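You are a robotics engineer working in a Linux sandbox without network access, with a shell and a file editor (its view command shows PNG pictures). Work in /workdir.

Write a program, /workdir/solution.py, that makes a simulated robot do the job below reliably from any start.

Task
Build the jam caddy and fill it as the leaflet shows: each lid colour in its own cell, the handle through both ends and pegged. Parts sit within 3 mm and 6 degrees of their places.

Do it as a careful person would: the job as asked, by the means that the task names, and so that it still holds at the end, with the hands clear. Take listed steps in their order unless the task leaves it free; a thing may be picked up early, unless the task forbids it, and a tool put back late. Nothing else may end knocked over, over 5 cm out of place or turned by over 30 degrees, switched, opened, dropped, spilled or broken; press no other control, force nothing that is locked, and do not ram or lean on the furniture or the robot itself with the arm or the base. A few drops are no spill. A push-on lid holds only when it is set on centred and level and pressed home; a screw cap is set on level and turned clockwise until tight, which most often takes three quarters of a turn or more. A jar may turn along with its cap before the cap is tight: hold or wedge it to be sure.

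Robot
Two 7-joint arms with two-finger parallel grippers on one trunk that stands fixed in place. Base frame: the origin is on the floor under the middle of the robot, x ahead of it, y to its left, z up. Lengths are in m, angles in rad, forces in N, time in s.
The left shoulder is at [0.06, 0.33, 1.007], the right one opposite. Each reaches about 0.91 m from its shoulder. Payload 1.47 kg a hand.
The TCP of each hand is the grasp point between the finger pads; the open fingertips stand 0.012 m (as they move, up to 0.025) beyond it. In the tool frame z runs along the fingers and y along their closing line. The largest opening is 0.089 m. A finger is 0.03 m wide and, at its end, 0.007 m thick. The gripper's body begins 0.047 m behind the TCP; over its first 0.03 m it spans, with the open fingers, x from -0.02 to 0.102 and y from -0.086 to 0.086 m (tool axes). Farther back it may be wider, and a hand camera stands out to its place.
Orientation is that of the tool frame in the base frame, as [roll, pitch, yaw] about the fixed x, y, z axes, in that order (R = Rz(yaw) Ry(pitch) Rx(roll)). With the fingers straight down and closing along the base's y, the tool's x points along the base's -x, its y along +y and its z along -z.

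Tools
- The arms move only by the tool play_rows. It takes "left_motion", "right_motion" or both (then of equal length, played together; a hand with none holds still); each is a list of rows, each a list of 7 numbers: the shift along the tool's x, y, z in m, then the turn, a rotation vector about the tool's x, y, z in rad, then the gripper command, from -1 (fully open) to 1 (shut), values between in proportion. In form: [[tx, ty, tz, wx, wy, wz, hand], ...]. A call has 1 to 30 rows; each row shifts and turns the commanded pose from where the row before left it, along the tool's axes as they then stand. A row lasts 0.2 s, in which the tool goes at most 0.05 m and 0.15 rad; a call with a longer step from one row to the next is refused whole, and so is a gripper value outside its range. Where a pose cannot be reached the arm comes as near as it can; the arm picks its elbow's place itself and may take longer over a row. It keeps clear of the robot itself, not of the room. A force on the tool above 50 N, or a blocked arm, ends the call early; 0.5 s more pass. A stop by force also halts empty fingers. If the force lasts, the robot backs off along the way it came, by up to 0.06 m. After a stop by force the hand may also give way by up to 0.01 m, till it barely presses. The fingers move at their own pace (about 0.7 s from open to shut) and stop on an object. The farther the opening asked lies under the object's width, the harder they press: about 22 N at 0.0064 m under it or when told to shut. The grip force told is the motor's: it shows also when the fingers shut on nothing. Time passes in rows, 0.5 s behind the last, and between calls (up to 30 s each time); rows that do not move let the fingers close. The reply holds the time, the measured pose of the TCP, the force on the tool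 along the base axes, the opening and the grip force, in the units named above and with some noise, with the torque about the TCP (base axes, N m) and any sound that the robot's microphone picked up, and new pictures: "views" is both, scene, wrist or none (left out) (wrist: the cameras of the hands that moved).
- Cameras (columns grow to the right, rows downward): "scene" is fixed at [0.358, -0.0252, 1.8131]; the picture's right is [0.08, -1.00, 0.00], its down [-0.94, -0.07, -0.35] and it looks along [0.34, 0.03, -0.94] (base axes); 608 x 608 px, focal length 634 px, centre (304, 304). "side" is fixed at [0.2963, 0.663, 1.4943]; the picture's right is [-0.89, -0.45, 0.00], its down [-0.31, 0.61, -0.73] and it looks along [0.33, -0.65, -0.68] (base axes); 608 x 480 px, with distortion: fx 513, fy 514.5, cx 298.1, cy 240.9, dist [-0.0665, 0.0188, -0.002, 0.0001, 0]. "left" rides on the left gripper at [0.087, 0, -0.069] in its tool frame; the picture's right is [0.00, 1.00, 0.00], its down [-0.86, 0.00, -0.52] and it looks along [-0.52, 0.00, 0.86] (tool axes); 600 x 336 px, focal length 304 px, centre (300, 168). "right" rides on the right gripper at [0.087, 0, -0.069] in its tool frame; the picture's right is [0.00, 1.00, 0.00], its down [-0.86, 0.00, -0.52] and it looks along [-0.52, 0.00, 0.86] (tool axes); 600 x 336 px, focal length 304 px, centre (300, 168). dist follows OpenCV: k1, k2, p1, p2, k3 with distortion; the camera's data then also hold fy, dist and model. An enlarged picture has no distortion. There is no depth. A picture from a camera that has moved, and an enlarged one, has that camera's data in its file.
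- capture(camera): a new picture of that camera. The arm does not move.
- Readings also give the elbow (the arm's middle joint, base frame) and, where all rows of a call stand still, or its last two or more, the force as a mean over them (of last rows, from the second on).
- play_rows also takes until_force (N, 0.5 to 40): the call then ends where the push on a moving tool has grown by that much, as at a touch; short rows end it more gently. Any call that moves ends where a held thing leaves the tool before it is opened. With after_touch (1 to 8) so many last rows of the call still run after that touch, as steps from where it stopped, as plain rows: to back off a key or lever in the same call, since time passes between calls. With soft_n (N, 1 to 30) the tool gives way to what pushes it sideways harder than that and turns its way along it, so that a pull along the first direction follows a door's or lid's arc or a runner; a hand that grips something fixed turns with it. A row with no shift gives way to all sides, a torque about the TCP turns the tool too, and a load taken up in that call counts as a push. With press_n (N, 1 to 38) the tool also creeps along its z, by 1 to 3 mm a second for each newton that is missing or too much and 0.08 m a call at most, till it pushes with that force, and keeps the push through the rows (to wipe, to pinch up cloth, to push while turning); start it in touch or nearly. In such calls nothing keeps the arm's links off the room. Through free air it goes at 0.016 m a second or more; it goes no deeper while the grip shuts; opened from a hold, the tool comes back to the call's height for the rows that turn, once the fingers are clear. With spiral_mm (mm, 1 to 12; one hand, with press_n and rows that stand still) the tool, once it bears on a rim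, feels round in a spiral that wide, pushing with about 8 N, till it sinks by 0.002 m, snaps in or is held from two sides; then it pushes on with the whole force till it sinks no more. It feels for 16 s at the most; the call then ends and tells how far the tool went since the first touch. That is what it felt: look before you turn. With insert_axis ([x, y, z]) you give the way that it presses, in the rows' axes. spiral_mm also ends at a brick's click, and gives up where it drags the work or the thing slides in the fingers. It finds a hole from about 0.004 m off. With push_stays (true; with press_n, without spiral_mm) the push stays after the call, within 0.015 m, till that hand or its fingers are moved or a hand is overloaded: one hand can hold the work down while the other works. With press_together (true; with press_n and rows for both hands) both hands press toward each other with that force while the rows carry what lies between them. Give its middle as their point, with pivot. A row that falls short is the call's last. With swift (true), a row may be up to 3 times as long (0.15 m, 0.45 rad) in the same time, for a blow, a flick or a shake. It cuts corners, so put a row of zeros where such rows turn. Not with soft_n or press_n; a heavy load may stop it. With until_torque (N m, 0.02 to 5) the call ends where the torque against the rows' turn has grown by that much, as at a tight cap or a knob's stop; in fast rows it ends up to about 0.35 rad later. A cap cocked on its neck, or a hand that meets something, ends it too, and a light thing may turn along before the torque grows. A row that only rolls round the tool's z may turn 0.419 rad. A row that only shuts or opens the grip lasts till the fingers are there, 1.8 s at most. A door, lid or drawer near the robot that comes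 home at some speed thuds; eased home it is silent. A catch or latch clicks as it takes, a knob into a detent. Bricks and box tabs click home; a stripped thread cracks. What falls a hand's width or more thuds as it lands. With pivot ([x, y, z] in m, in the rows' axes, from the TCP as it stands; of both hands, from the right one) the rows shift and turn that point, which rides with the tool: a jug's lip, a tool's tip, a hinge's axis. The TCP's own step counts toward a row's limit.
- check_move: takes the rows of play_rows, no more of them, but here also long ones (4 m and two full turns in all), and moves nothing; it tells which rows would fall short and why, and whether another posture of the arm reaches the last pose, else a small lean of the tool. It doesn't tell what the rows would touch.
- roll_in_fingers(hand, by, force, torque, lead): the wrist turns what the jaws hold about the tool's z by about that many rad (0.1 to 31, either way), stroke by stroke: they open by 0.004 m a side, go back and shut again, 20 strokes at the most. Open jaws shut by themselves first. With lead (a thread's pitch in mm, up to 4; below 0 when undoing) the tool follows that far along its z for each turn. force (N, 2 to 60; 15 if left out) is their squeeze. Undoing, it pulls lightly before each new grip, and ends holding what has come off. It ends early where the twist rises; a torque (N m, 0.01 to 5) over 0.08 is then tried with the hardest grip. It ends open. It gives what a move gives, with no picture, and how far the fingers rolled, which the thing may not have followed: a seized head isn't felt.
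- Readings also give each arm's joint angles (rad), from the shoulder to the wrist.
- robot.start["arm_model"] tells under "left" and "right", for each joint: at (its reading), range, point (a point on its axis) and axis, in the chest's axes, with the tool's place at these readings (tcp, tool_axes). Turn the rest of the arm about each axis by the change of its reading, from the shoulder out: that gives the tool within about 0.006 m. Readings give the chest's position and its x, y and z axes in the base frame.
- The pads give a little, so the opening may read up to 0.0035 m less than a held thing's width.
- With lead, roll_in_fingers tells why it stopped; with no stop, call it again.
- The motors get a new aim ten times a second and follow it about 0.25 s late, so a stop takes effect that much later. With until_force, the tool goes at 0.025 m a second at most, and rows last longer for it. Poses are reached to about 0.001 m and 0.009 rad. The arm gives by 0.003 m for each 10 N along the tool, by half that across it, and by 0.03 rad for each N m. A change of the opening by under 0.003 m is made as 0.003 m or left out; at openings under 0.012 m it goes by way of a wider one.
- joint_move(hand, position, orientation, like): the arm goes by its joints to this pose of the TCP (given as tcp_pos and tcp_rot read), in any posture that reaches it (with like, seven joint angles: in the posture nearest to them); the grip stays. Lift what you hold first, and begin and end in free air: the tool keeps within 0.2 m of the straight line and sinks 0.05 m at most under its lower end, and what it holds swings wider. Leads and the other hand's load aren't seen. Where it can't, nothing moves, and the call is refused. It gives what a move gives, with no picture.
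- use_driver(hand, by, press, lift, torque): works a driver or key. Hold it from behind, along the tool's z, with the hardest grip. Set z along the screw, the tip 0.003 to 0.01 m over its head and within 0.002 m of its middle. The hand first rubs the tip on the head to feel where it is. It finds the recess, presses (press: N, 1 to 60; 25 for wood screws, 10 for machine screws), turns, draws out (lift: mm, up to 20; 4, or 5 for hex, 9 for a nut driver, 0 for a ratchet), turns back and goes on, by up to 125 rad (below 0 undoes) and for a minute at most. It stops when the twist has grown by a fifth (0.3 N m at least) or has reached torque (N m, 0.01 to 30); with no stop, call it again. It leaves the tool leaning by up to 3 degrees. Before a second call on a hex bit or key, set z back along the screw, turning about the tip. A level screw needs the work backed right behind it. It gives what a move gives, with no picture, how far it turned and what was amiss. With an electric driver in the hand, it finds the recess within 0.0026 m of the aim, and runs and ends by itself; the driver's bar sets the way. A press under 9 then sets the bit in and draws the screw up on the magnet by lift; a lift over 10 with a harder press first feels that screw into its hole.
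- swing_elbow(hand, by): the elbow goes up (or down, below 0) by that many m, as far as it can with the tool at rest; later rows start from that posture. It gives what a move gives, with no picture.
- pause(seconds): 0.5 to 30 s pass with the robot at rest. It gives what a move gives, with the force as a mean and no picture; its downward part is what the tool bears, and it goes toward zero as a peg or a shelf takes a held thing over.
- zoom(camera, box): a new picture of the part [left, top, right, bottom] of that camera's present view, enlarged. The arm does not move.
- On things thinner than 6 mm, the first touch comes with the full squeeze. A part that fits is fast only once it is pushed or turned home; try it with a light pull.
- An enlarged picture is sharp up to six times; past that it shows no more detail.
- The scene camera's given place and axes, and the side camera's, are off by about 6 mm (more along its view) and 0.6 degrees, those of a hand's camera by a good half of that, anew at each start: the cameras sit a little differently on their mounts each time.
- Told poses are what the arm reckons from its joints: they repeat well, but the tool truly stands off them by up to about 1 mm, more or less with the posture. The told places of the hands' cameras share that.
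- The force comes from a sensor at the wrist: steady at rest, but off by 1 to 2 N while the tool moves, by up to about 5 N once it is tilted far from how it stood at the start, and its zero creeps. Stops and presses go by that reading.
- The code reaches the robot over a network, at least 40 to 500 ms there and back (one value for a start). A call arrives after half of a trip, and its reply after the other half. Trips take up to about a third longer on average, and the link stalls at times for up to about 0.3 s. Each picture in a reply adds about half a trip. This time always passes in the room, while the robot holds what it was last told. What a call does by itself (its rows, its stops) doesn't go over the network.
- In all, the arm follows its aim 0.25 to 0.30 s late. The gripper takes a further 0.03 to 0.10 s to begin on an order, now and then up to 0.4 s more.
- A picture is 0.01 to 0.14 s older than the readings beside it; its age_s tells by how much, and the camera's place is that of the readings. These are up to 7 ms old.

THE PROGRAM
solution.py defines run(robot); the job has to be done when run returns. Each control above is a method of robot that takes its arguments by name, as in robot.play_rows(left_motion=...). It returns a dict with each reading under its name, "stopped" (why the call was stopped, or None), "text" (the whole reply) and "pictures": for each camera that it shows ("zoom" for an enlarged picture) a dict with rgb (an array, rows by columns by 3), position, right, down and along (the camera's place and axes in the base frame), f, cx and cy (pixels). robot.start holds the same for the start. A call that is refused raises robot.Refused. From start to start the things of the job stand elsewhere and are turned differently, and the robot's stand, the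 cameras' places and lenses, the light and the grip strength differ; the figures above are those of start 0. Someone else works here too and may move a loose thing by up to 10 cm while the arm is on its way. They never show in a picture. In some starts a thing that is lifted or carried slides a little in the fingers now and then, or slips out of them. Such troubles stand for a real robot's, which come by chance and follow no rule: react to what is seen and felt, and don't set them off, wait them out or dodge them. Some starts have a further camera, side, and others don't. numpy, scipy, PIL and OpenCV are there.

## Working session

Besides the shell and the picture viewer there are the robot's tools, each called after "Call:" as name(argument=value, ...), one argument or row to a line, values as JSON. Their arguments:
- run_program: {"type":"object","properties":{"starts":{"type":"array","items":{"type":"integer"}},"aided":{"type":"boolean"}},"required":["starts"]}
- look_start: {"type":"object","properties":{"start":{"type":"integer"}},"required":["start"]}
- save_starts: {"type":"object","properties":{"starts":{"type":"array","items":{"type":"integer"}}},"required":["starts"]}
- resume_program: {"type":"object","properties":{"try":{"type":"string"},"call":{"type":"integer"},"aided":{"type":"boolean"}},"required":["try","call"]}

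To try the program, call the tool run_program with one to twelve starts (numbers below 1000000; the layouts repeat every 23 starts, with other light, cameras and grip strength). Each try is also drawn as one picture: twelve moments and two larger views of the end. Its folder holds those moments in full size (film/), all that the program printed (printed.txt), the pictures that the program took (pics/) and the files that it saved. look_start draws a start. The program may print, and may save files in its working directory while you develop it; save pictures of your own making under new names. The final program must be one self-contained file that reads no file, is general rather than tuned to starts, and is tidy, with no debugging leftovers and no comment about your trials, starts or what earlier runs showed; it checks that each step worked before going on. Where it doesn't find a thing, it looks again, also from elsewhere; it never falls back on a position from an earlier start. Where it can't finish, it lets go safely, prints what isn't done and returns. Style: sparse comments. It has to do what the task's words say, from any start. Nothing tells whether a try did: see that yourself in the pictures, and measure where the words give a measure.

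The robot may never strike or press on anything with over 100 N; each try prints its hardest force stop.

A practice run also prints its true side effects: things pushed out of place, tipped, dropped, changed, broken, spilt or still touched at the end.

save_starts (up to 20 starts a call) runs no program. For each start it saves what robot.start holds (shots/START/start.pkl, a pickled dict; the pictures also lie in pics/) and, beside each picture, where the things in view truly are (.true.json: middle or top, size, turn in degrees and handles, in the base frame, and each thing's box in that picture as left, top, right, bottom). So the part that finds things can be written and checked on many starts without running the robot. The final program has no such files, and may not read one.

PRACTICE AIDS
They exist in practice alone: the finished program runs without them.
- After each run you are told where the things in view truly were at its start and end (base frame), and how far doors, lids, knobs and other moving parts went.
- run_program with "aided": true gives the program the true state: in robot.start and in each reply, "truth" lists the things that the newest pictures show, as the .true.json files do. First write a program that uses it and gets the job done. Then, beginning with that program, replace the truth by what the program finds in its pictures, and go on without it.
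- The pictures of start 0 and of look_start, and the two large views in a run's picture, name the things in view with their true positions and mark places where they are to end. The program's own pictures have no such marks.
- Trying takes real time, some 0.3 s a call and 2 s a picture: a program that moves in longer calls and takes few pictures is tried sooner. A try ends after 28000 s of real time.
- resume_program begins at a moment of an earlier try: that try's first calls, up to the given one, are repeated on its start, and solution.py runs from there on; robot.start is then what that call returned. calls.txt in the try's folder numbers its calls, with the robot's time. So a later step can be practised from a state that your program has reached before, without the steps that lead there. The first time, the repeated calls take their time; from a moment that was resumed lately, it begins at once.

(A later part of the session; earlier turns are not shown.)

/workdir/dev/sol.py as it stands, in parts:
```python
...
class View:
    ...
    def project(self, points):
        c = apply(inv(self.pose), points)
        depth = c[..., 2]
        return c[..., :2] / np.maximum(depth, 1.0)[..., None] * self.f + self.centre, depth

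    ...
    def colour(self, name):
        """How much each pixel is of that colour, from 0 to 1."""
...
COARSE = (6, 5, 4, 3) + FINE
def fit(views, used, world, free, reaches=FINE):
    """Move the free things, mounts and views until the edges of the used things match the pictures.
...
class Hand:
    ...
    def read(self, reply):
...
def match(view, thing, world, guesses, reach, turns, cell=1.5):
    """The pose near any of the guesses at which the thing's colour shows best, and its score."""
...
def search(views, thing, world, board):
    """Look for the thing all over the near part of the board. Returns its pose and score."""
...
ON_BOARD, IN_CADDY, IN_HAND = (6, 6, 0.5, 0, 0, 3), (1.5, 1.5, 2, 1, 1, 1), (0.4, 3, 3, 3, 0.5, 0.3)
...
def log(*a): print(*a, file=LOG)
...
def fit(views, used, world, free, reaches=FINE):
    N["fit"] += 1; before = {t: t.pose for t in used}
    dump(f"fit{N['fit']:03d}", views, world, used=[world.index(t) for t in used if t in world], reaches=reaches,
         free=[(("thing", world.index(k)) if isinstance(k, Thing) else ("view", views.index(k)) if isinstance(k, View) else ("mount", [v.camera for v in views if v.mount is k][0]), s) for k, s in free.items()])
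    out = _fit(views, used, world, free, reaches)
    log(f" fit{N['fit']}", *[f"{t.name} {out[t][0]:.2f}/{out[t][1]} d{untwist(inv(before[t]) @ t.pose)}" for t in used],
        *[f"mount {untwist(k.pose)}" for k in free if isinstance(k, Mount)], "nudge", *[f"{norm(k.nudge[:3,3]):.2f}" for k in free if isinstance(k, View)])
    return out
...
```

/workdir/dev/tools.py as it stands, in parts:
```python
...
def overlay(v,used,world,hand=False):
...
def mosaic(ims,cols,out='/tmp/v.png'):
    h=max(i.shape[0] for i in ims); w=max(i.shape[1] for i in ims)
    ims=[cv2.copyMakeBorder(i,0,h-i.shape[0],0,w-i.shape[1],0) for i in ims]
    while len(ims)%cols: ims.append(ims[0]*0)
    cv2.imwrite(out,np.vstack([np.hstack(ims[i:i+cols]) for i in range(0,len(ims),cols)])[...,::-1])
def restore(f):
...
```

```bash
cd /workdir && cat src/5_job.py
```

```text
# ---------------------------------------------------------------- the job

# Width between the pads, then the choices: fingertip height, offset along the thing, lean of the hand.
GRASPS = {
    "slat": (6.8, (15,), (0,), (25, 20, 15, 30)),
    "long divider": (11.8, (15,), (0, -8), (20, 15, 25)),
    "short divider": (5.8, (15,), (31, 27, 35), (20, 15, 25)),
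    "jar": (45.0, (43, 46, 48), (0,), (10, 0, 20)),
    "handle": (16.0, (-2, 2), (95,), (10, 0, 20)),
    "peg": (14.0, (24, 26), (0, 6), (20, 10, 30)),
}
# Heights over its place: where a thing is aimed from, and where it meets a rim.
RIMS = {"slat": (42, 38), "long divider": (42, 38), "short divider": (38, 34, 17), "jar": (44, 36), "peg": (27, 21)}
NUDGES = ((1, 0), (-1, 0), (0, 1), (0, -1), (1, 1), (-1, -1), (-1, 1), (1, -1), (2, 0), (-2, 0), (0, 2), (0, -2))
ROUND = ("jar", "peg")
ON_BOARD, IN_CADDY, IN_HAND = (6, 6, 0.5, 0, 0, 3), (1.5, 1.5, 2, 1, 1, 1), (0.4, 3, 3, 3, 0.5, 0.3)
OWN_VIEW, FAR_VIEW = (0.3, 0.3, 0.3, 0.04, 0.04, 0.04), (1, 1, 1, 0.1, 0.1, 0.1)
HAND_MOUNT, SCENE_MOUNT = (3, 3, 3, 0.4, 0.4, 0.4), (6, 6, 10, 0.6, 0.6, 0.6)
TRAVEL_Z = BOARD_Z + PEAK + 25
DOWN = np.array([0.0, 0.0, -1.0])


def grasp(width, height, offset, lean):
    """The tool's pose in the axes of a thing that it pinches across x."""
    height += 15.5 * np.sin(np.radians(abs(lean)))
    return shift(0, offset, height) @ tool(90, lean) @ shift(z=-tip_reach(width))


def apart(shape, A, B):
    return norm(apply(A, shape.corners) - apply(B, shape.corners), axis=1).max()


def camera_at(eye, target, yaw):
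    """The tool's pose that points its camera from the eye at the target."""
    along = (target - eye) / norm(target - eye)
    right = turn(z=yaw)[:3, 1]
    right = right - along * (right @ along)
    T = shift(*eye)
    T[:3, :3] = np.c_[right / norm(right), np.cross(along, right) / norm(right), along]
    return T @ inv(HAND_CAMERA)


class Job:
    def __init__(self, robot):
        self.rig = Rig(robot)
        self.left, self.right = self.rig.hands.values()
        self.world, self.racks = [], {}

    def other(self, hand):
        return self.right if hand is self.left else self.left

    def place(self, thing):
        if thing.parent is None:
            return thing.pose
        if isinstance(thing.parent, str):
            return self.rig.hands[thing.parent].pose @ thing.pose
        return self.place(thing.parent) @ thing.pose

    def loose(self, kind, colour=None):
        return [t for t in self.world if t.kind == kind and t.parent is None and colour in (None, t.colour)]

    # ------------------------------------------------------------ moving

    def above(self, hand, T):
        hang = 30.0 if hand.load is None else -apply(T @ hand.load.pose, hand.load.shape.corners)[:, 2].min() + T[2, 3]
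        return hand.within_reach(raised(T, max(0.0, TRAVEL_Z + hang - T[2, 3])))

    def travel(self, hand, T):
        """Go to T over the top of everything."""
        if apart(hand_at(0), hand.pose, T) < 25:
            return hand.move(T)
        return hand.move(self.above(hand, hand.aim), self.above(hand, T), T, stride=30 if hand.load else 45)

    def park(self, hand):
        return shift(400, 150 * hand.sign, 850) @ tool(180 - 90 * hand.sign)

    def watch(self, hand, aside=0.0):
        """Bring the hand's camera to where it sees the other hand work in the caddy."""
        middle = self.frame.pose[:3, 3]
        T = camera_at(middle + (-140, (210 + aside) * hand.sign, 275), middle + (0, aside / 2 * hand.sign, 60),
                      -70 * hand.sign)
        if apart(hand_at(0), hand.pose, T) > 20:
            self.travel(hand, T)

    def strain(self, hand, T, opening, thing):
        """How awkward a pose is, by reach, wrist turn and clearance. Over 9 it is of no use."""
        cost = (max(0, 45 - hand.spare_reach(T)) / 14) ** 2 + (max(0, abs(hand.wrist_turn(T)) - 95) / 22) ** 2
        if cost < 9:
            other = self.other(hand)
            room = min(gap(hand_at(opening), T, hand_at(other.opening), other.pose) - 15,
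                       *(gap(hand_at(opening), T, o.shape, self.place(o)) for o in self.world if o is not thing))
            cost += (max(0, 5 - room) / 1.6) ** 2
        return cost

    def choose(self, hand, thing, goal):
        """The grasp that is easiest both where the thing stands and at its goal: tool there, thing in tool, goal."""
        width, *choices = GRASPS[thing.kind]
        angles = range(0, 360, 15 if thing.kind in ROUND else 180)
        rolls = (0,) if thing.kind in ROUND else (0, 5, -5)
        options = []
        for rank, choice in enumerate(itertools.product(*choices)):
            H = grasp(width, *choice)
            ends = [goal] if thing.kind == "handle" else [goal @ turn(z=a) for a in angles]
            end_cost, end = min(((self.strain(hand, self.frame.pose @ G @ H, width + 8, thing), G) for G in ends),
                                key=lambda o: o[0])
            if end_cost < 9:
                starts = [(abs(r) / 4, thing.pose @ turn(z=a) @ shift(z=6) @ turn(y=r) @ shift(z=-6) @ H)
                          for a in angles for r in rolls]
                cost, T = min(((c + self.strain(hand, T, width + 16, thing), T) for c, T in starts), key=lambda o: o[0])
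                options.append((max(cost, end_cost) + 0.3 * min(cost, end_cost) + 0.05 * rank, T, inv(H), end))
                if options[-1][0] < 0.5:
                    break
        if not options or min(o[0] for o in options) > 11:
            raise Trouble(f"there is no way to take the {thing.name} to its place")
        return min(options, key=lambda o: o[0])[1:]

    # ------------------------------------------------------------ seeing

    def survey(self):
        for hand in (self.right, self.left):
            if not hand.repose(self.park(hand)):
                hand.move(self.park(hand))
        view = self.rig.look("scene")
        self.board = Thing("board", shift(790, 0, BOARD_Z), "cream")
        self.board.pose, _ = match(view, self.board, [], [self.board.pose], 150, range(-8, 9), 3.0)
        self.world.append(self.board)
        halves = self.halves()
        for kind, colour in PARTS:
            thing = Thing(kind, self.board.pose, colour)
            thing.pose, score = search([view] if kind == "frame" else halves, thing, self.world, self.board)
            if score < FOUND:
                raise Trouble(f"the {thing.name} is not to be seen")
            self.world.append(thing)
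            if kind in HOLDERS:
                self.racks[thing] = Thing("holder", thing.pose, shape=HOLDERS[kind])
        self.world += self.racks.values()
        self.frame, = self.loose("frame")
        self.plan = read_plan(self.rig.look("scene", apply(self.board.pose, box(50, 250, -250, 200, 0, 150))),
                              self.board.pose)
        if not self.plan:
            raise Trouble("the leaflet cannot be read")

    def halves(self):
        return [self.rig.look("scene", apply(self.board.pose, box(-260, 60, -20 * s, 470 * s, 0, 40))) for s in BOTH]

    def sight(self, view, thing, reach):
        """Fix a loose thing's pose from one picture, if it shows within reach of where it was."""
        before = thing.pose
        turns = np.arange(-6, 7, 2) if reach < 50 else np.arange(-90, 90, 5)
        pose, score = match(view, thing, self.world, [before], reach, turns, 1.0 if reach < 50 else 2.0)
        if score > 0.6 * FOUND:
            thing.pose, _ = match(view, thing, self.world, [pose], 8, np.arange(-4, 5, 1), 1.0)
            share, count = fit([view], [thing], self.world, {thing: ON_BOARD}, COARSE)[thing]
            if share > 0.6 and count > 25:
                return True
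        thing.pose = before
        return False

    def find(self, hand, thing):
        view = self.rig.look(hand.side)
        if self.sight(view, thing, 30) or self.sight(view, thing, 130):
            return
        raise Trouble(f"the {thing.name} is not to be seen")

    def calibrate(self, hand):
        """Find how the hand's camera sits, from views of the frame."""
        views, mount = [], self.rig.mounts[hand.side]
        for yaw, lean, distance in ((90, 30, 250), (180, 30, 190), (255, 10, 230), (135, 50, 280)):
            T = tool(yaw * hand.sign, lean)
            T = shift(*(self.frame.pose[:3, 3] + (0, 0, 60) - apply(T @ HAND_CAMERA, (0, 0, distance)))) @ T
            self.travel(hand, hand.within_reach(raised(T, max(0.0, TRAVEL_Z + 30 - T[2, 3]))))
            views.append(self.rig.look(hand.side))
        self.frame.pose = raised(self.frame.pose, BOARD_Z - self.frame.pose[2, 3])
        free = {self.frame: (6, 6, 0.2, 0, 0, 3), mount: HAND_MOUNT}
        fit(views, [self.frame], self.world, free, COARSE)
        share, _ = fit(views, [self.frame], self.world, free | {v: OWN_VIEW for v in views})[self.frame]
        if share < 0.7:
            raise Trouble("the frame does not match its pictures")

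    def calibrate_scene(self):
        """Find how the scene camera sits, and correct what it showed of the loose things."""
        frame, mount = self.frame, self.rig.mounts["scene"]
        view = self.rig.look("scene", apply(frame.pose, 1.3 * frame.shape.corners))
        seen, _ = match(view, frame, self.world, [frame.pose], 30, np.arange(-2, 3), 1.0)
        error = shift(*(frame.pose - seen)[:3, 3])
        mount.pose = inv(view.told) @ error @ view.pose
        for thing in self.world:
            if thing.parent is None and thing is not frame:
                thing.pose = error @ thing.pose
        fit([view], [frame], self.world, {mount: SCENE_MOUNT}, COARSE)

    def inspect(self, hand, thing, reaches=FINE):
        """Measure the frame and a thing held over it or set in it, with three cameras."""
        points = np.vstack([apply(self.place(t), t.shape.corners) for t in (thing, self.frame)])
        views = [self.rig.look(hand.side), self.rig.look(self.other(hand).side, points), self.rig.look("scene", points)]
        free = {self.frame: (2, 2, 0.3, 0, 0, 1.5), thing: IN_HAND if thing is hand.load else IN_CADDY}
        if thing.kind == "short divider":
            free[self.spine] = (0.5, 0.5, 0.1, 0, 0.5, 0.3)
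        elif thing.kind == "peg":
            free[self.handle] = (0.5, 1, 0.5, 0.3, 1, 0.3)
        tally = fit(views, list(free), self.world, free | dict(zip(views, (OWN_VIEW, FAR_VIEW, FAR_VIEW))), reaches)
        if tally[self.frame][0] < 0.5:
            raise Trouble("the frame is not where it was")
        if tally[thing][0] < 0.45:
            raise Trouble(f"the {thing.name} is not where it should be")

    # ------------------------------------------------------------ steps

    def draw_frame_near(self):
        """Slide the frame to the near edge of the board, where both hands reach all of it."""
        frame, hand = self.frame, None
        for _ in range(4):
            goal = shift(*apply(self.board.pose, (-180, 0, 0))[:2], frame.pose[2, 3])
            frame.pose = frame.pose @ turn(z=180 * round(heading(frame.pose) / 180))
            options = [(h, shift(0, 89.3 * h.sign, PEAK) @ tool(180, lean))
                       for lean in (20, 30, 40, 50) for h in (hand or self.left, self.other(hand or self.left))]
            chosen, H = max(options, key=lambda o: min(40, o[0].spare_reach(frame.pose @ o[1])))
            if hand not in (None, chosen):
                self.travel(hand, self.park(hand))
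            hand = chosen
            self.travel(hand, hand.within_reach(raised(frame.pose @ H, 70)))
            before = frame.pose
            self.find(hand, frame)
            if apart(frame.shape, before, frame.pose) < 25:
                break
        hand.grip(45)
        hand.move(hand.within_reach(raised(frame.pose @ H, 40)), frame.pose @ H, guard=8)
        hand.grip(0)
        if abs(hand.opening - 7.9) > 3:
            raise Trouble("the frame's end is not between the fingers")
        goal[2, 3] = frame.pose[2, 3]
        hand.move(goal @ inv(frame.pose) @ hand.aim, stride=12)
        frame.pose = goal
        hand.grip(30)
        hand.move(raised(hand.aim, 70))
        hand.grip(OPEN)
        self.find(hand, frame)
        return hand

    def take(self, hand, thing, goal):
        """Pick a loose thing up. Returns its goal, turned as the hand is to set it down."""
        width = GRASPS[thing.kind][0]
        for _ in range(4):
            T, held, end = self.choose(hand, thing, goal)
            self.travel(hand, hand.within_reach(raised(T, 75)))
            before = thing.pose
            self.find(hand, thing)
            if thing in self.racks and apart(thing.shape, before, thing.pose) < 25:
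                self.racks[thing].pose = thing.pose
            T = thing.pose @ inv(before) @ T
            if apart(thing.shape, before, thing.pose) < 20:
                break
        hand.grip(width + 16)
        hand.move(raised(T, 35))
        if not hand.move(T, guard=6):
            raise Trouble(f"the hand cannot get down to the {thing.name}")
        hand.grip(0)
        if not -3.5 < hand.opening - width < 2:
            raise Trouble(f"the {thing.name} is not between the fingers")
        thing.parent, thing.pose, hand.load = hand.side, held, thing
        hand.move(raised(hand.aim, 25), stride=8)
        hand.move(hand.within_reach(raised(hand.aim, 50)), stride=20)
        return end

    def line_up(self, hand, thing, where, way=DOWN, point=(0, 0, 0)):
        """Look and correct until the held thing stands at where(), judged at that point of it."""
        for _ in range(3):
            self.inspect(hand, thing)
            off = apart(thing.shape, self.place(thing), where())
            if off > 2.5:
                hand.move(where() @ inv(thing.pose), guard=5)
            hand.trim(where() @ inv(thing.pose), apply(thing.pose, point), way)
            if off < 4:
                break

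    def ease(self, hand, way, lead):
        """Feel the held thing past a rim that lies lead ahead; where it catches, try beside."""
        start, calm, across = hand.aim, hand.feel(), np.eye(3)[np.abs(way) < 0.5]
        nudges, aside, depth, clear = iter(NUDGES), np.zeros(3), lead + 2, 0
        path = []
        while clear < 2:
            arrived = hand.move(*path, shift(*(aside + depth * way)) @ start, stride=3, guard=3, rest=3)
            if arrived and (calm - hand.force) @ way < 0.7:
                clear, depth, path = clear + (not path), depth + 2, []
                continue
            nudge = next(nudges, None)
            if nudge is None:
                return False
            back = hand.aim if arrived else shift(*(-2 * way)) @ hand.aim
            path = [back, shift(*(nudge @ across - aside)) @ back]
            aside, clear = nudge @ across, 0
        return True

    def seat(self, hand, thing, base, goal, last=0.0, swing=0.0):
        """Lower the held thing to the height last over its goal, which is given in the axes of base."""
        entry, *rims = RIMS[thing.kind]

        def over(height, angle=0.0):
            return self.place(base) @ raised(goal, height) @ turn(z=angle)

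        def level():
            return (inv(over(0)) @ self.place(thing))[2, 3]

        self.travel(hand, self.above(hand, over(entry, swing) @ inv(thing.pose)))
        self.inspect(hand, thing, COARSE)
        hand.move(over(110 if swing else entry + 20, swing) @ inv(thing.pose))
        hand.move(over(entry + 1, swing) @ inv(thing.pose), guard=5)
        if swing:
            self.inspect(hand, thing)
            hand.move(over(entry + 1) @ inv(thing.pose), guard=5)
        for _ in range(3):
            self.line_up(hand, thing, lambda: over(entry))
            if all(self.ease(hand, DOWN, round(level() - rim)) for rim in rims):
                hand.step(DOWN * (level() - last + (0 if last else 3)), stride=10, guard=6)
                if level() < last + 2.5:
                    return
            hand.step(DOWN * (level() - entry - 3), stride=10)
            self.inspect(hand, thing, COARSE)
        raise Trouble(f"the {thing.name} does not go in")

    def release(self, hand, thing, base):
        thing.pose, thing.parent, hand.load = inv(self.place(base)) @ self.place(thing), base, None
        hand.grip(GRASPS[thing.kind][0] + 8)
        hand.move(hand.within_reach(raised(hand.aim, 50)), stride=15)
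        hand.grip(OPEN)

    def confirm(self, hand, thing, goal):
        self.inspect(hand, thing, COARSE)
        if apart(thing.shape, thing.pose, goal) > 4:
            raise Trouble(f"the {thing.name} does not sit in its place")
        thing.pose, thing.parent = inv(self.frame.pose) @ self.place(thing), self.frame

    def put(self, hand, thing, base, goal, swing=0.0):
        self.watch(self.other(hand), aside=70 if thing.kind == "short divider" else 0)
        into_frame = inv(self.frame.pose) @ self.place(base)
        goal = inv(into_frame) @ self.take(hand, thing, into_frame @ goal)
        self.seat(hand, thing, base, goal, swing=swing)
        self.release(hand, thing, base)
        self.confirm(hand, thing, goal)

    def thread_handle(self):
        """Pass the handle through both ends from the right."""
        hand, bar = self.right, self.handle
        goal, tip = shift(z=HOLE_Z - 8) @ turn(z=180), (0, -119, 8)

        def short_by(distance):
            return self.frame.pose @ shift(y=-distance) @ goal

        def left_to_go():
            return (inv(short_by(0)) @ self.place(bar))[1, 3]

        self.watch(self.left)
        self.take(hand, bar, shift(y=-18) @ goal)
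        self.travel(hand, short_by(119 + GABLE_OUT + 25) @ inv(bar.pose))
        self.inspect(hand, bar, COARSE)
        for face in (119 + GABLE_OUT, 119 - GABLE_IN):
            hand.move(short_by(face + 6) @ inv(bar.pose), stride=10, guard=8)
            for _ in range(3):
                self.line_up(hand, bar, lambda: short_by(face + 4), self.frame.pose[:3, 1], tip)
                if self.ease(hand, self.frame.pose[:3, 1], round(left_to_go() - face + 2)):
                    break
                hand.step(self.frame.pose[:3, 1] * (left_to_go() - face - 6))
            else:
                raise Trouble("the handle does not go through")
        hand.step(self.frame.pose[:3, 1] * (left_to_go() - 18), stride=5, guard=8)
        if left_to_go() > 22:
            raise Trouble("the handle does not go through")

        bar.pose, bar.parent = inv(self.frame.pose) @ self.place(bar), self.frame
        hand.grip(26)
        hand.step(self.frame.pose[:3, 1] * -20)
        hand.grip(0)
        bar.pose, bar.parent = inv(hand.pose) @ self.place(bar), hand.side
        for _ in range(4):
            hand.step(self.frame.pose[:3, 1] * round(left_to_go()), stride=5, guard=10)
            self.inspect(hand, bar)
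            if abs(left_to_go()) < 0.7:
                break
        self.release(hand, bar, self.frame)
        self.confirm(hand, bar, goal)

    def pin(self, peg, side):
        """Start the peg in the handle's hole on that side, let it go and press it home."""
        hand, bar = self.left, self.handle
        self.watch(self.right, aside=120 if side < 0 else 0)
        into_frame = inv(self.frame.pose) @ self.place(bar)
        home = shift(0, side * PEG_Y * np.sign(into_frame[1, 1]), 16 - PEG_SHAFT)
        goal = inv(into_frame) @ self.take(hand, peg, into_frame @ raised(home, 10)) @ shift(z=-10)
        self.seat(hand, peg, bar, goal, last=10)
        self.release(hand, peg, bar)
        peg.pose = goal
        self.inspect(hand, peg, COARSE)
        yaw = heading(hand.aim)
        hand.grip(0)
        top = shift(*apply(self.place(bar) @ goal, (0, 0, PEG_H))) @ tool(yaw, 15) @ shift(z=-tip_reach(0))
        hand.move(hand.within_reach(raised(top, 25)))
        hand.move(raised(top, -3), stride=5, guard=12)
        hand.move(hand.within_reach(raised(hand.aim, 50)))
        hand.grip(OPEN)
        self.confirm(hand, peg, goal)

    def nearest(self, kind):
        return min(self.loose(kind), key=lambda t: t.pose[0, 3])

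    def run(self):
        self.survey()
        first = self.draw_frame_near()
        self.calibrate(first)
        self.watch(first)
        self.calibrate_scene()
        self.calibrate(self.other(first))
        for side in BOTH:
            self.put(self.left, self.nearest("slat"), self.frame, shift(side * SLAT_X, 0, FLOOR))
        self.spine = self.nearest("long divider")
        self.put(self.left, self.spine, self.frame, shift(z=FLOOR), swing=22)
        for side in BOTH:
            self.put(self.left, self.nearest("short divider"), self.spine, shift(y=-side * NOTCH_Y) @ turn(z=90))
        for (row, column), colour in self.plan.items():
            self.put(self.right, self.loose("jar", colour)[0], self.frame,
                     shift((2 * row - 1) * CELL_X, (column - 1) * CELL_Y, FLOOR))
        self.handle, = self.loose("handle")
        self.thread_handle()
        for side in BOTH:
            self.pin(self.nearest("peg"), side)
        for hand in (self.right, self.left):
            self.travel(hand, self.park(hand))


def run(robot):
    try:
        Job(robot).run()
    except Trouble as trouble:
        print("Not done:", trouble)
```

```bash
cd /workdir && cat dev/tools.py dev/show.py dev/sw.py dev/lg.sh; ls runs | tail -30; df -h /workdir | tail -1
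```

```text
import sys,pickle; sys.path.insert(0,'/workdir/dev')
from sol import *
np.set_printoptions(precision=2,suppress=True,linewidth=170)
def hands_of(st):
    out={}
    for h in ('left','right'):
        T=shift(*np.array(st[h+'_tcp_pos'])*1000); T[:3,:3]=Rotation.from_euler('xyz',st[h+'_tcp_rot']).as_matrix()
        out[h]=(T,st[h+'_width']*1000)
    return out
def load(f,mounts):
    p=pickle.load(open(f,'rb')); return View(p['cam'],p,mounts[p['cam']],hands_of(p['state']))
def overlay(v,used,world,hand=False):
    im=v.rgb.copy()
    if hand:
        for s,T in v.hand_shapes():
            for o in v.outlines(s,T): cv2.polylines(im,[o.astype(np.int32)],True,(0,255,255),1)
    for t in used:
        k,X,uv,n,sc,w=v.edges(t,world)
        if len(k)==0: continue
        off,c=v.nearest_edge(uv,n,np.maximum(.7*sc,1.5))
        for a,o,cc,s in zip(uv,off,c,sc):
            cv2.circle(im,(int(a[0]*16),int(a[1]*16)),10,(0,255,0) if abs(o/s)<max(.4,.6/s) and cc>.05 else (255,0,255),-1,cv2.LINE_AA,4)
    return im
def mosaic(ims,cols,out='/tmp/v.png'):
    h=max(i.shape[0] for i in ims); w=max(i.shape[1] for i in ims)
    ims=[cv2.copyMakeBorder(i,0,h-i.shape[0],0,w-i.shape[1],0) for i in ims]
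    while len(ims)%cols: ims.append(ims[0]*0)
    cv2.imwrite(out,np.vstack([np.hstack(ims[i:i+cols]) for i in range(0,len(ims),cols)])[...,::-1])
def restore(f):
    d=pickle.load(open(f,'rb')); mounts={}; views=[]
    for s in d['views']:
        m=mounts.setdefault(s['camera'],Mount()); m.pose=s['mount']; T=s['told']
        p=dict(rgb=cv2.imdecode(s['rgb'],1),position=T[:3,3]/1000,right=T[:3,0],down=T[:3,1],along=T[:3,2],f=s['f'],cx=s['centre'][0]+.5,cy=s['centre'][1]+.5)
        v=View(s['camera'],p,m,s['hands'],s['cream']); v.nudge=s['nudge']; views.append(v)
    W=[Thing(k,p,c,HOLDERS[h[0]] if h else None,par) for k,p,c,par,h in d['world']]
    for t in W:
        if isinstance(t.parent,int): t.parent=W[t.parent]
    used=[W[i] for i in d.get('used',[])]
    free={(W[k] if a=='thing' else views[k] if a=='view' else mounts[k]):s for (a,k),s in d.get('free',[])}
    return views,used,W,free,d.get('reaches')
class FakeRobot:
    def __init__(s,n): s.start=pickle.load(open(f'/workdir/shots/{n}/start.pkl','rb'))
def job_from(f,start=0):
    V,U,W,free,re=restore(f); job=Job(FakeRobot(start)); job.world=W
    job.frame=[t for t in W if t.kind=='frame'][0]; job.board=W[0]
    for h,(T,o) in V[0].hands.items(): H=job.rig.hands[h]; H.pose=H.aim=T; H.opening=o
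    return job,V,U,W
from tools import *
import glob
run=sys.argv[1]; ims=[]; z=float(sys.argv[2])
for n in sys.argv[3:]:
    f=f'/workdir/runs/{run}/'+(f'fit{int(n):03d}.pkl' if n.isdigit() else f'sight{int(n[1:]):03d}.pkl')
    V,U,W,free,re=restore(f)
    if re: print(n,[(t.name,round(a,2),b) for t,(a,b) in fit(V,U,W,free,re).items()])
    for v in V:
        im=cv2.resize(v.rgb,None,fx=z,fy=z,interpolation=cv2.INTER_CUBIC)
        for t in U:
            k,X,uv,nn,sc,w=v.edges(t,W)
            if len(k)==0: continue
            off,c=v.nearest_edge(uv,nn,np.maximum(.7*sc,1.5))
            for a,o,cc,s in zip((uv+.5)*z-.5,off,c,sc):
                cv2.circle(im,(int(a[0]*16),int(a[1]*16)),10,(0,255,0) if abs(o/s)<max(.4,.6/s) and cc>.05 else (255,0,255),-1,cv2.LINE_AA,4)
        cv2.putText(im,n+v.camera[0],(3,15),0,.55,(255,255,0),2); ims.append(im)
mosaic(ims,2 if z>1.2 else 3 if z>.8 else 4)
from tools import *
import re
def states(run,side):
    txt=open(f'/workdir/runs/{run}/texts.txt').read(); out=[]; last=None
    for blk in re.split(r'(?m)^#',txt)[1:]:
        g=lambda k: np.array(eval(re.search(side+k+r': (\[.*\])',blk)[1]))
        T=shift(*g('_tcp_pos')*1000); T[:3,:3]=Rotation.from_euler('xyz',g('_tcp_rot')).as_matrix()
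        if last is None or norm(T[:3,3]-last)>40: out.append((int(blk.split()[0]),T,g('_elbow')*1000,g('_joint angles'))); last=T[:3,3]
    return out
def swivel(T,e,sign):
    S=np.array([60,330*sign,1007.]); W=apply(T,(0,0,-247))-S; a=W/norm(W); up=np.array([0,0,1.])-a*a[2]; up/=norm(up); l=np.cross(up,a)
    return np.degrees(np.arctan2((e-S)@l*sign,(e-S)@up))
if __name__=='__main__':
  for run,lo in (('014_start7',200),('014_start8',360)):
    for n,T,e,j in states(run,'right'):
        if n>lo and (run=='014_start8' or n<260 or 345<n<385): print(run[-1],n,T[:3,3].round(0),round(heading(T)),round(180-tilt(T)),'e',e.round(0),'sw',round(swivel(T,e,-1)),j.round(1))
#!/bin/bash
# lg.sh RUN FROM_PATTERN [N lines]: compact log
grep -A${3:-60} -m1 -E "$2" /workdir/runs/$1/log.txt | sed -E 's/ +/ /g; s/play_ //; s/ sp[-0-9]+ j7 [-0-9.]+ ey[-0-9]+//; s/\[ /[/g; s/ \]/]/g; s/stopped in row [0-9]+ \((left|right) hand\)/STOP/; s/: the force on the tool changed.*//' | cut -c1-200
002_start0
004_start0
005_start0
006_start0
007_start0
008_start0
009_start1
009_start12
009_start17
009_start5
009_start8
009_start9
010_start0
011_start0
012_start0
013_start0
013_start1
013_start2
013_start3
014_start1
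014_start2
014_start4
014_start5
014_start6
014_start7
014_start8
014_start9
/dev/vda        252G  2.7G   79G   4% /
```

View /workdir/start0/pics/000_scene.png

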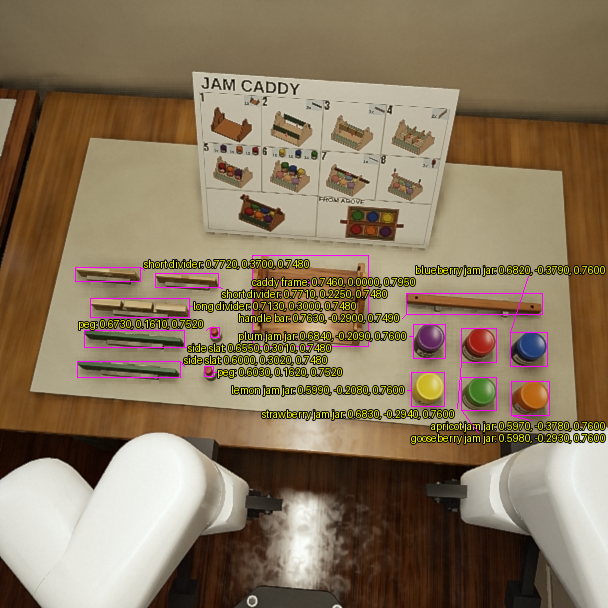

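```bash
cd /workdir && ls runs/014_start8 | grep -v -E '^(fit|sight)' ; ls runs/014_start8 | grep sight | tr '\n' ' '; tail -8 runs/014_start8/log.txt | cut -c1-200; cat runs/014_start8/calls.txt | tail -5 | cut -c1-200
```

```text
calls.txt
end.pkl
film
film.png
log.txt
pics
printed.txt
solution.py
texts.txt
sight005.pkl sight006.pkl sight016.pkl sight026.pkl sight036.pkl sight049.pkl sight059.pkl sight069.pkl sight079.pkl sight089.pkl sight099.pkl sight109.pkl sight119.pkl sight129.pkl sight154.pkl     r = f(self, *a, **k)
  File "solution.py", line 963, in take
    self.find(hand, thing)
    ~~~~~~~~~^^^^^^^^^^^^^
  File "solution.py", line 879, in find
    raise Trouble(f"the {thing.name} is not to be seen")
<run_path>.Trouble: the peg is not to be seen

453 704.8 s play_rows
454 705.0 s capture
455 705.5 s capture
456 705.9 s capture
457 706.2 s capture
```

```bash
cd /workdir/dev && cat > t20.py <<'E'
from tools import *
import glob
ims=[]
for f in ['014_start8/sight154','014_start1/sight145','014_start2/sight145','014_start2/sight154','014_start1/sight154']:
    try: V,U,W,free,re=restore(f'/workdir/runs/{f}.pkl')
    except Exception as e: continue
    v=V[0]; t=U[0]; b=t.pose
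    pose,score=match(v,t,W,[t.pose],30,(0,),1.0); print(f,score,(pose-b)[:3,3])
    t.pose=pose
    print(fit([v],[t],W,{t:ON_BOARD},COARSE)[t],(t.pose-b)[:3,3])
    uv=v.project(t.pose[:3,3])[0].astype(int)
    im=overlay(v,[t],W); x,y=uv
    ims.append(cv2.resize(im[max(0,y-70):y+50,x-80:x+80],None,fx=4,fy=4,interpolation=cv2.INTER_CUBIC))
mosaic(ims,3)
E
python t20.py
```

```text
014_start8/sight154 0.6046292057882895 [1. 0. 0.]
 fit1 peg 1.00/13 d[-0.05 -1.06 -0.01  0.   -0.   -0.  ] nudge
(np.float64(1.0), 13) [ 0.9  -1.06 -0.01]
014_start1/sight145 0.6048012325985734 [-1.  2.  0.]
 fit2 peg 1.00/13 d[-0.32 -0.48 -0.01  0.   -0.   -0.  ] nudge
(np.float64(1.0), 13) [-1.29  1.51 -0.01]
```

View /tmp/v.png

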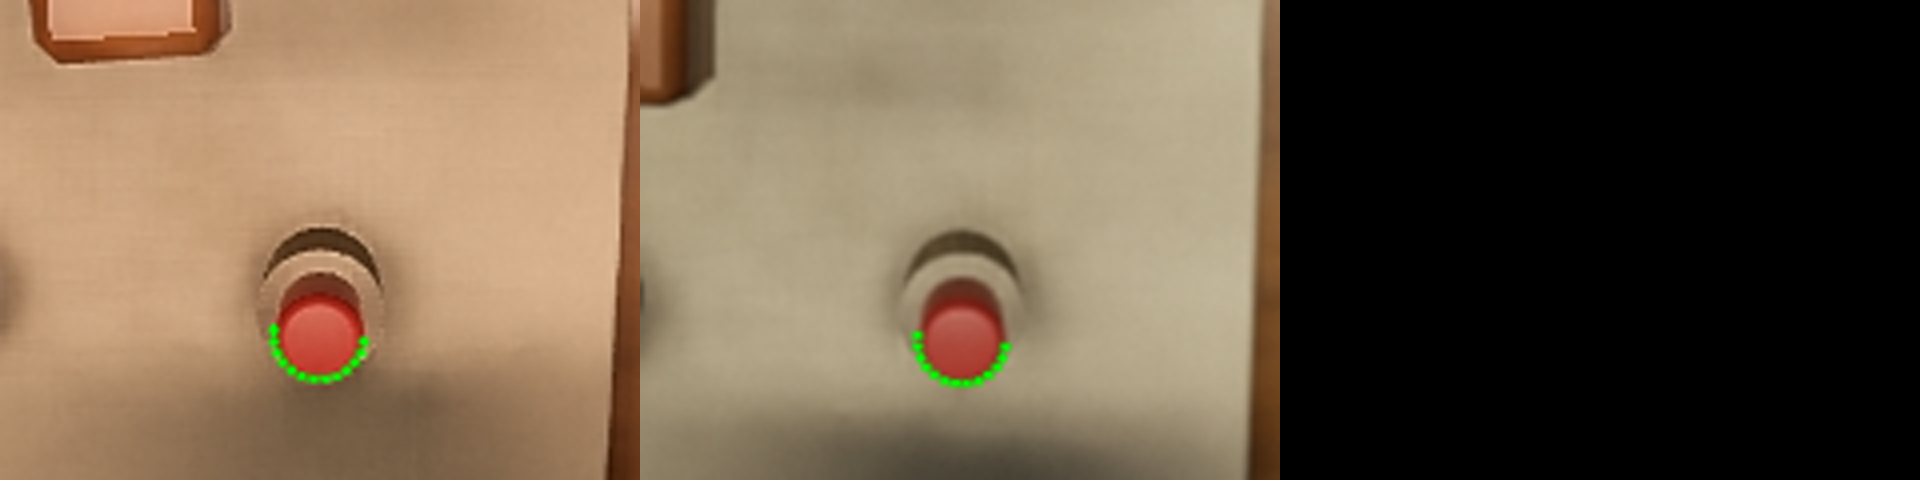

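```bash
cd /workdir/dev && grep -A3 -m1 calibrate_scene ../runs/014_start5/log.txt | cut -c1-200; cat ../runs/*/log.txt | grep -o -E "stopped in row [0-9]+ .*" | sed -E 's/[0-9.]+/N/g' | sort | uniq -c | sort -rn | head; ls ../runs/014_start6 ../runs/014_start6/pics | head -30
cat > t21.py <<'E'
from tools import *
import glob,re
n=int(re.search(r'calibrate_scene.*\n fit(\d+)',open('/workdir/runs/014_start5/log.txt').read())[1])
V,U,W,free,re_=restore(f'/workdir/runs/014_start5/fit{n:03d}.pkl'); v=V[0]
ims=[overlay(v,U,W),(v.tones*150).clip(0,255).astype(np.uint8),np.dstack([v.colour('wood')*255]*3).astype(np.uint8)]
print(v.cream,v.pale.mean())
V,U,W,free,re_=restore(f'/workdir/runs/014_start6/end.pkl'); v=V[0]
ims+=[v.rgb,(v.tones*150).clip(0,255).astype(np.uint8),np.dstack([v.colour('red')*255]*3).astype(np.uint8)]
mosaic(ims,3)
E
python t21.py
```

```text
calibrate_scene  [call 26, 142s]
 fit5 frame 0.17/965 d[ 0.  0.  0. -0.  0. -0.] mount [25.89 16.72 -5.88 -0.    0.07 -0.19] nudge
calibrate right [call 27, 144s]
  #28 play_ r (613.6,-70.9,938.8 h-89.69 t150.0) w88.9 F[0.  0.2 0.1] sp136 j7 -1.6 ey-277   
     92 stopped in row N (left hand): the force on the tool changed by as much as w 
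     54 stopped in row N (right hand): the force on the tool changed by as much as  
     38 stopped in row N (right hand): the arm was blocked (forearm on something ou 
     20 stopped in row N (right hand): the arm was blocked; the commanded pose is n 
      9 stopped in row N (right hand): the arm was blocked (forearm on something o 
      4 stopped in row N (left hand): the force on the tool changed by as much as was asked; the commanded pose now lies on the row's line, as far along as the tool got 
      1 stopped in row N (left hand): the held thing left the tool; the commanded  heard: thud 
../runs/014_start6:
calls.txt
end.pkl
film
film.png
log.txt
pics
printed.txt
solution.py
texts.txt

../runs/014_start6/pics:
000_left.json
000_left.png
000_right.json
000_right.png
000_scene.json
000_scene.png
000_side.json
000_side.png
003_scene.json
003_scene.png
004_zoom.json
004_zoom.png
005_zoom.json
005_zoom.png
006_scene.json
006_scene.png
007_left.json
007_left.png
[1.   0.84 0.65] 0.5588642659279779
```

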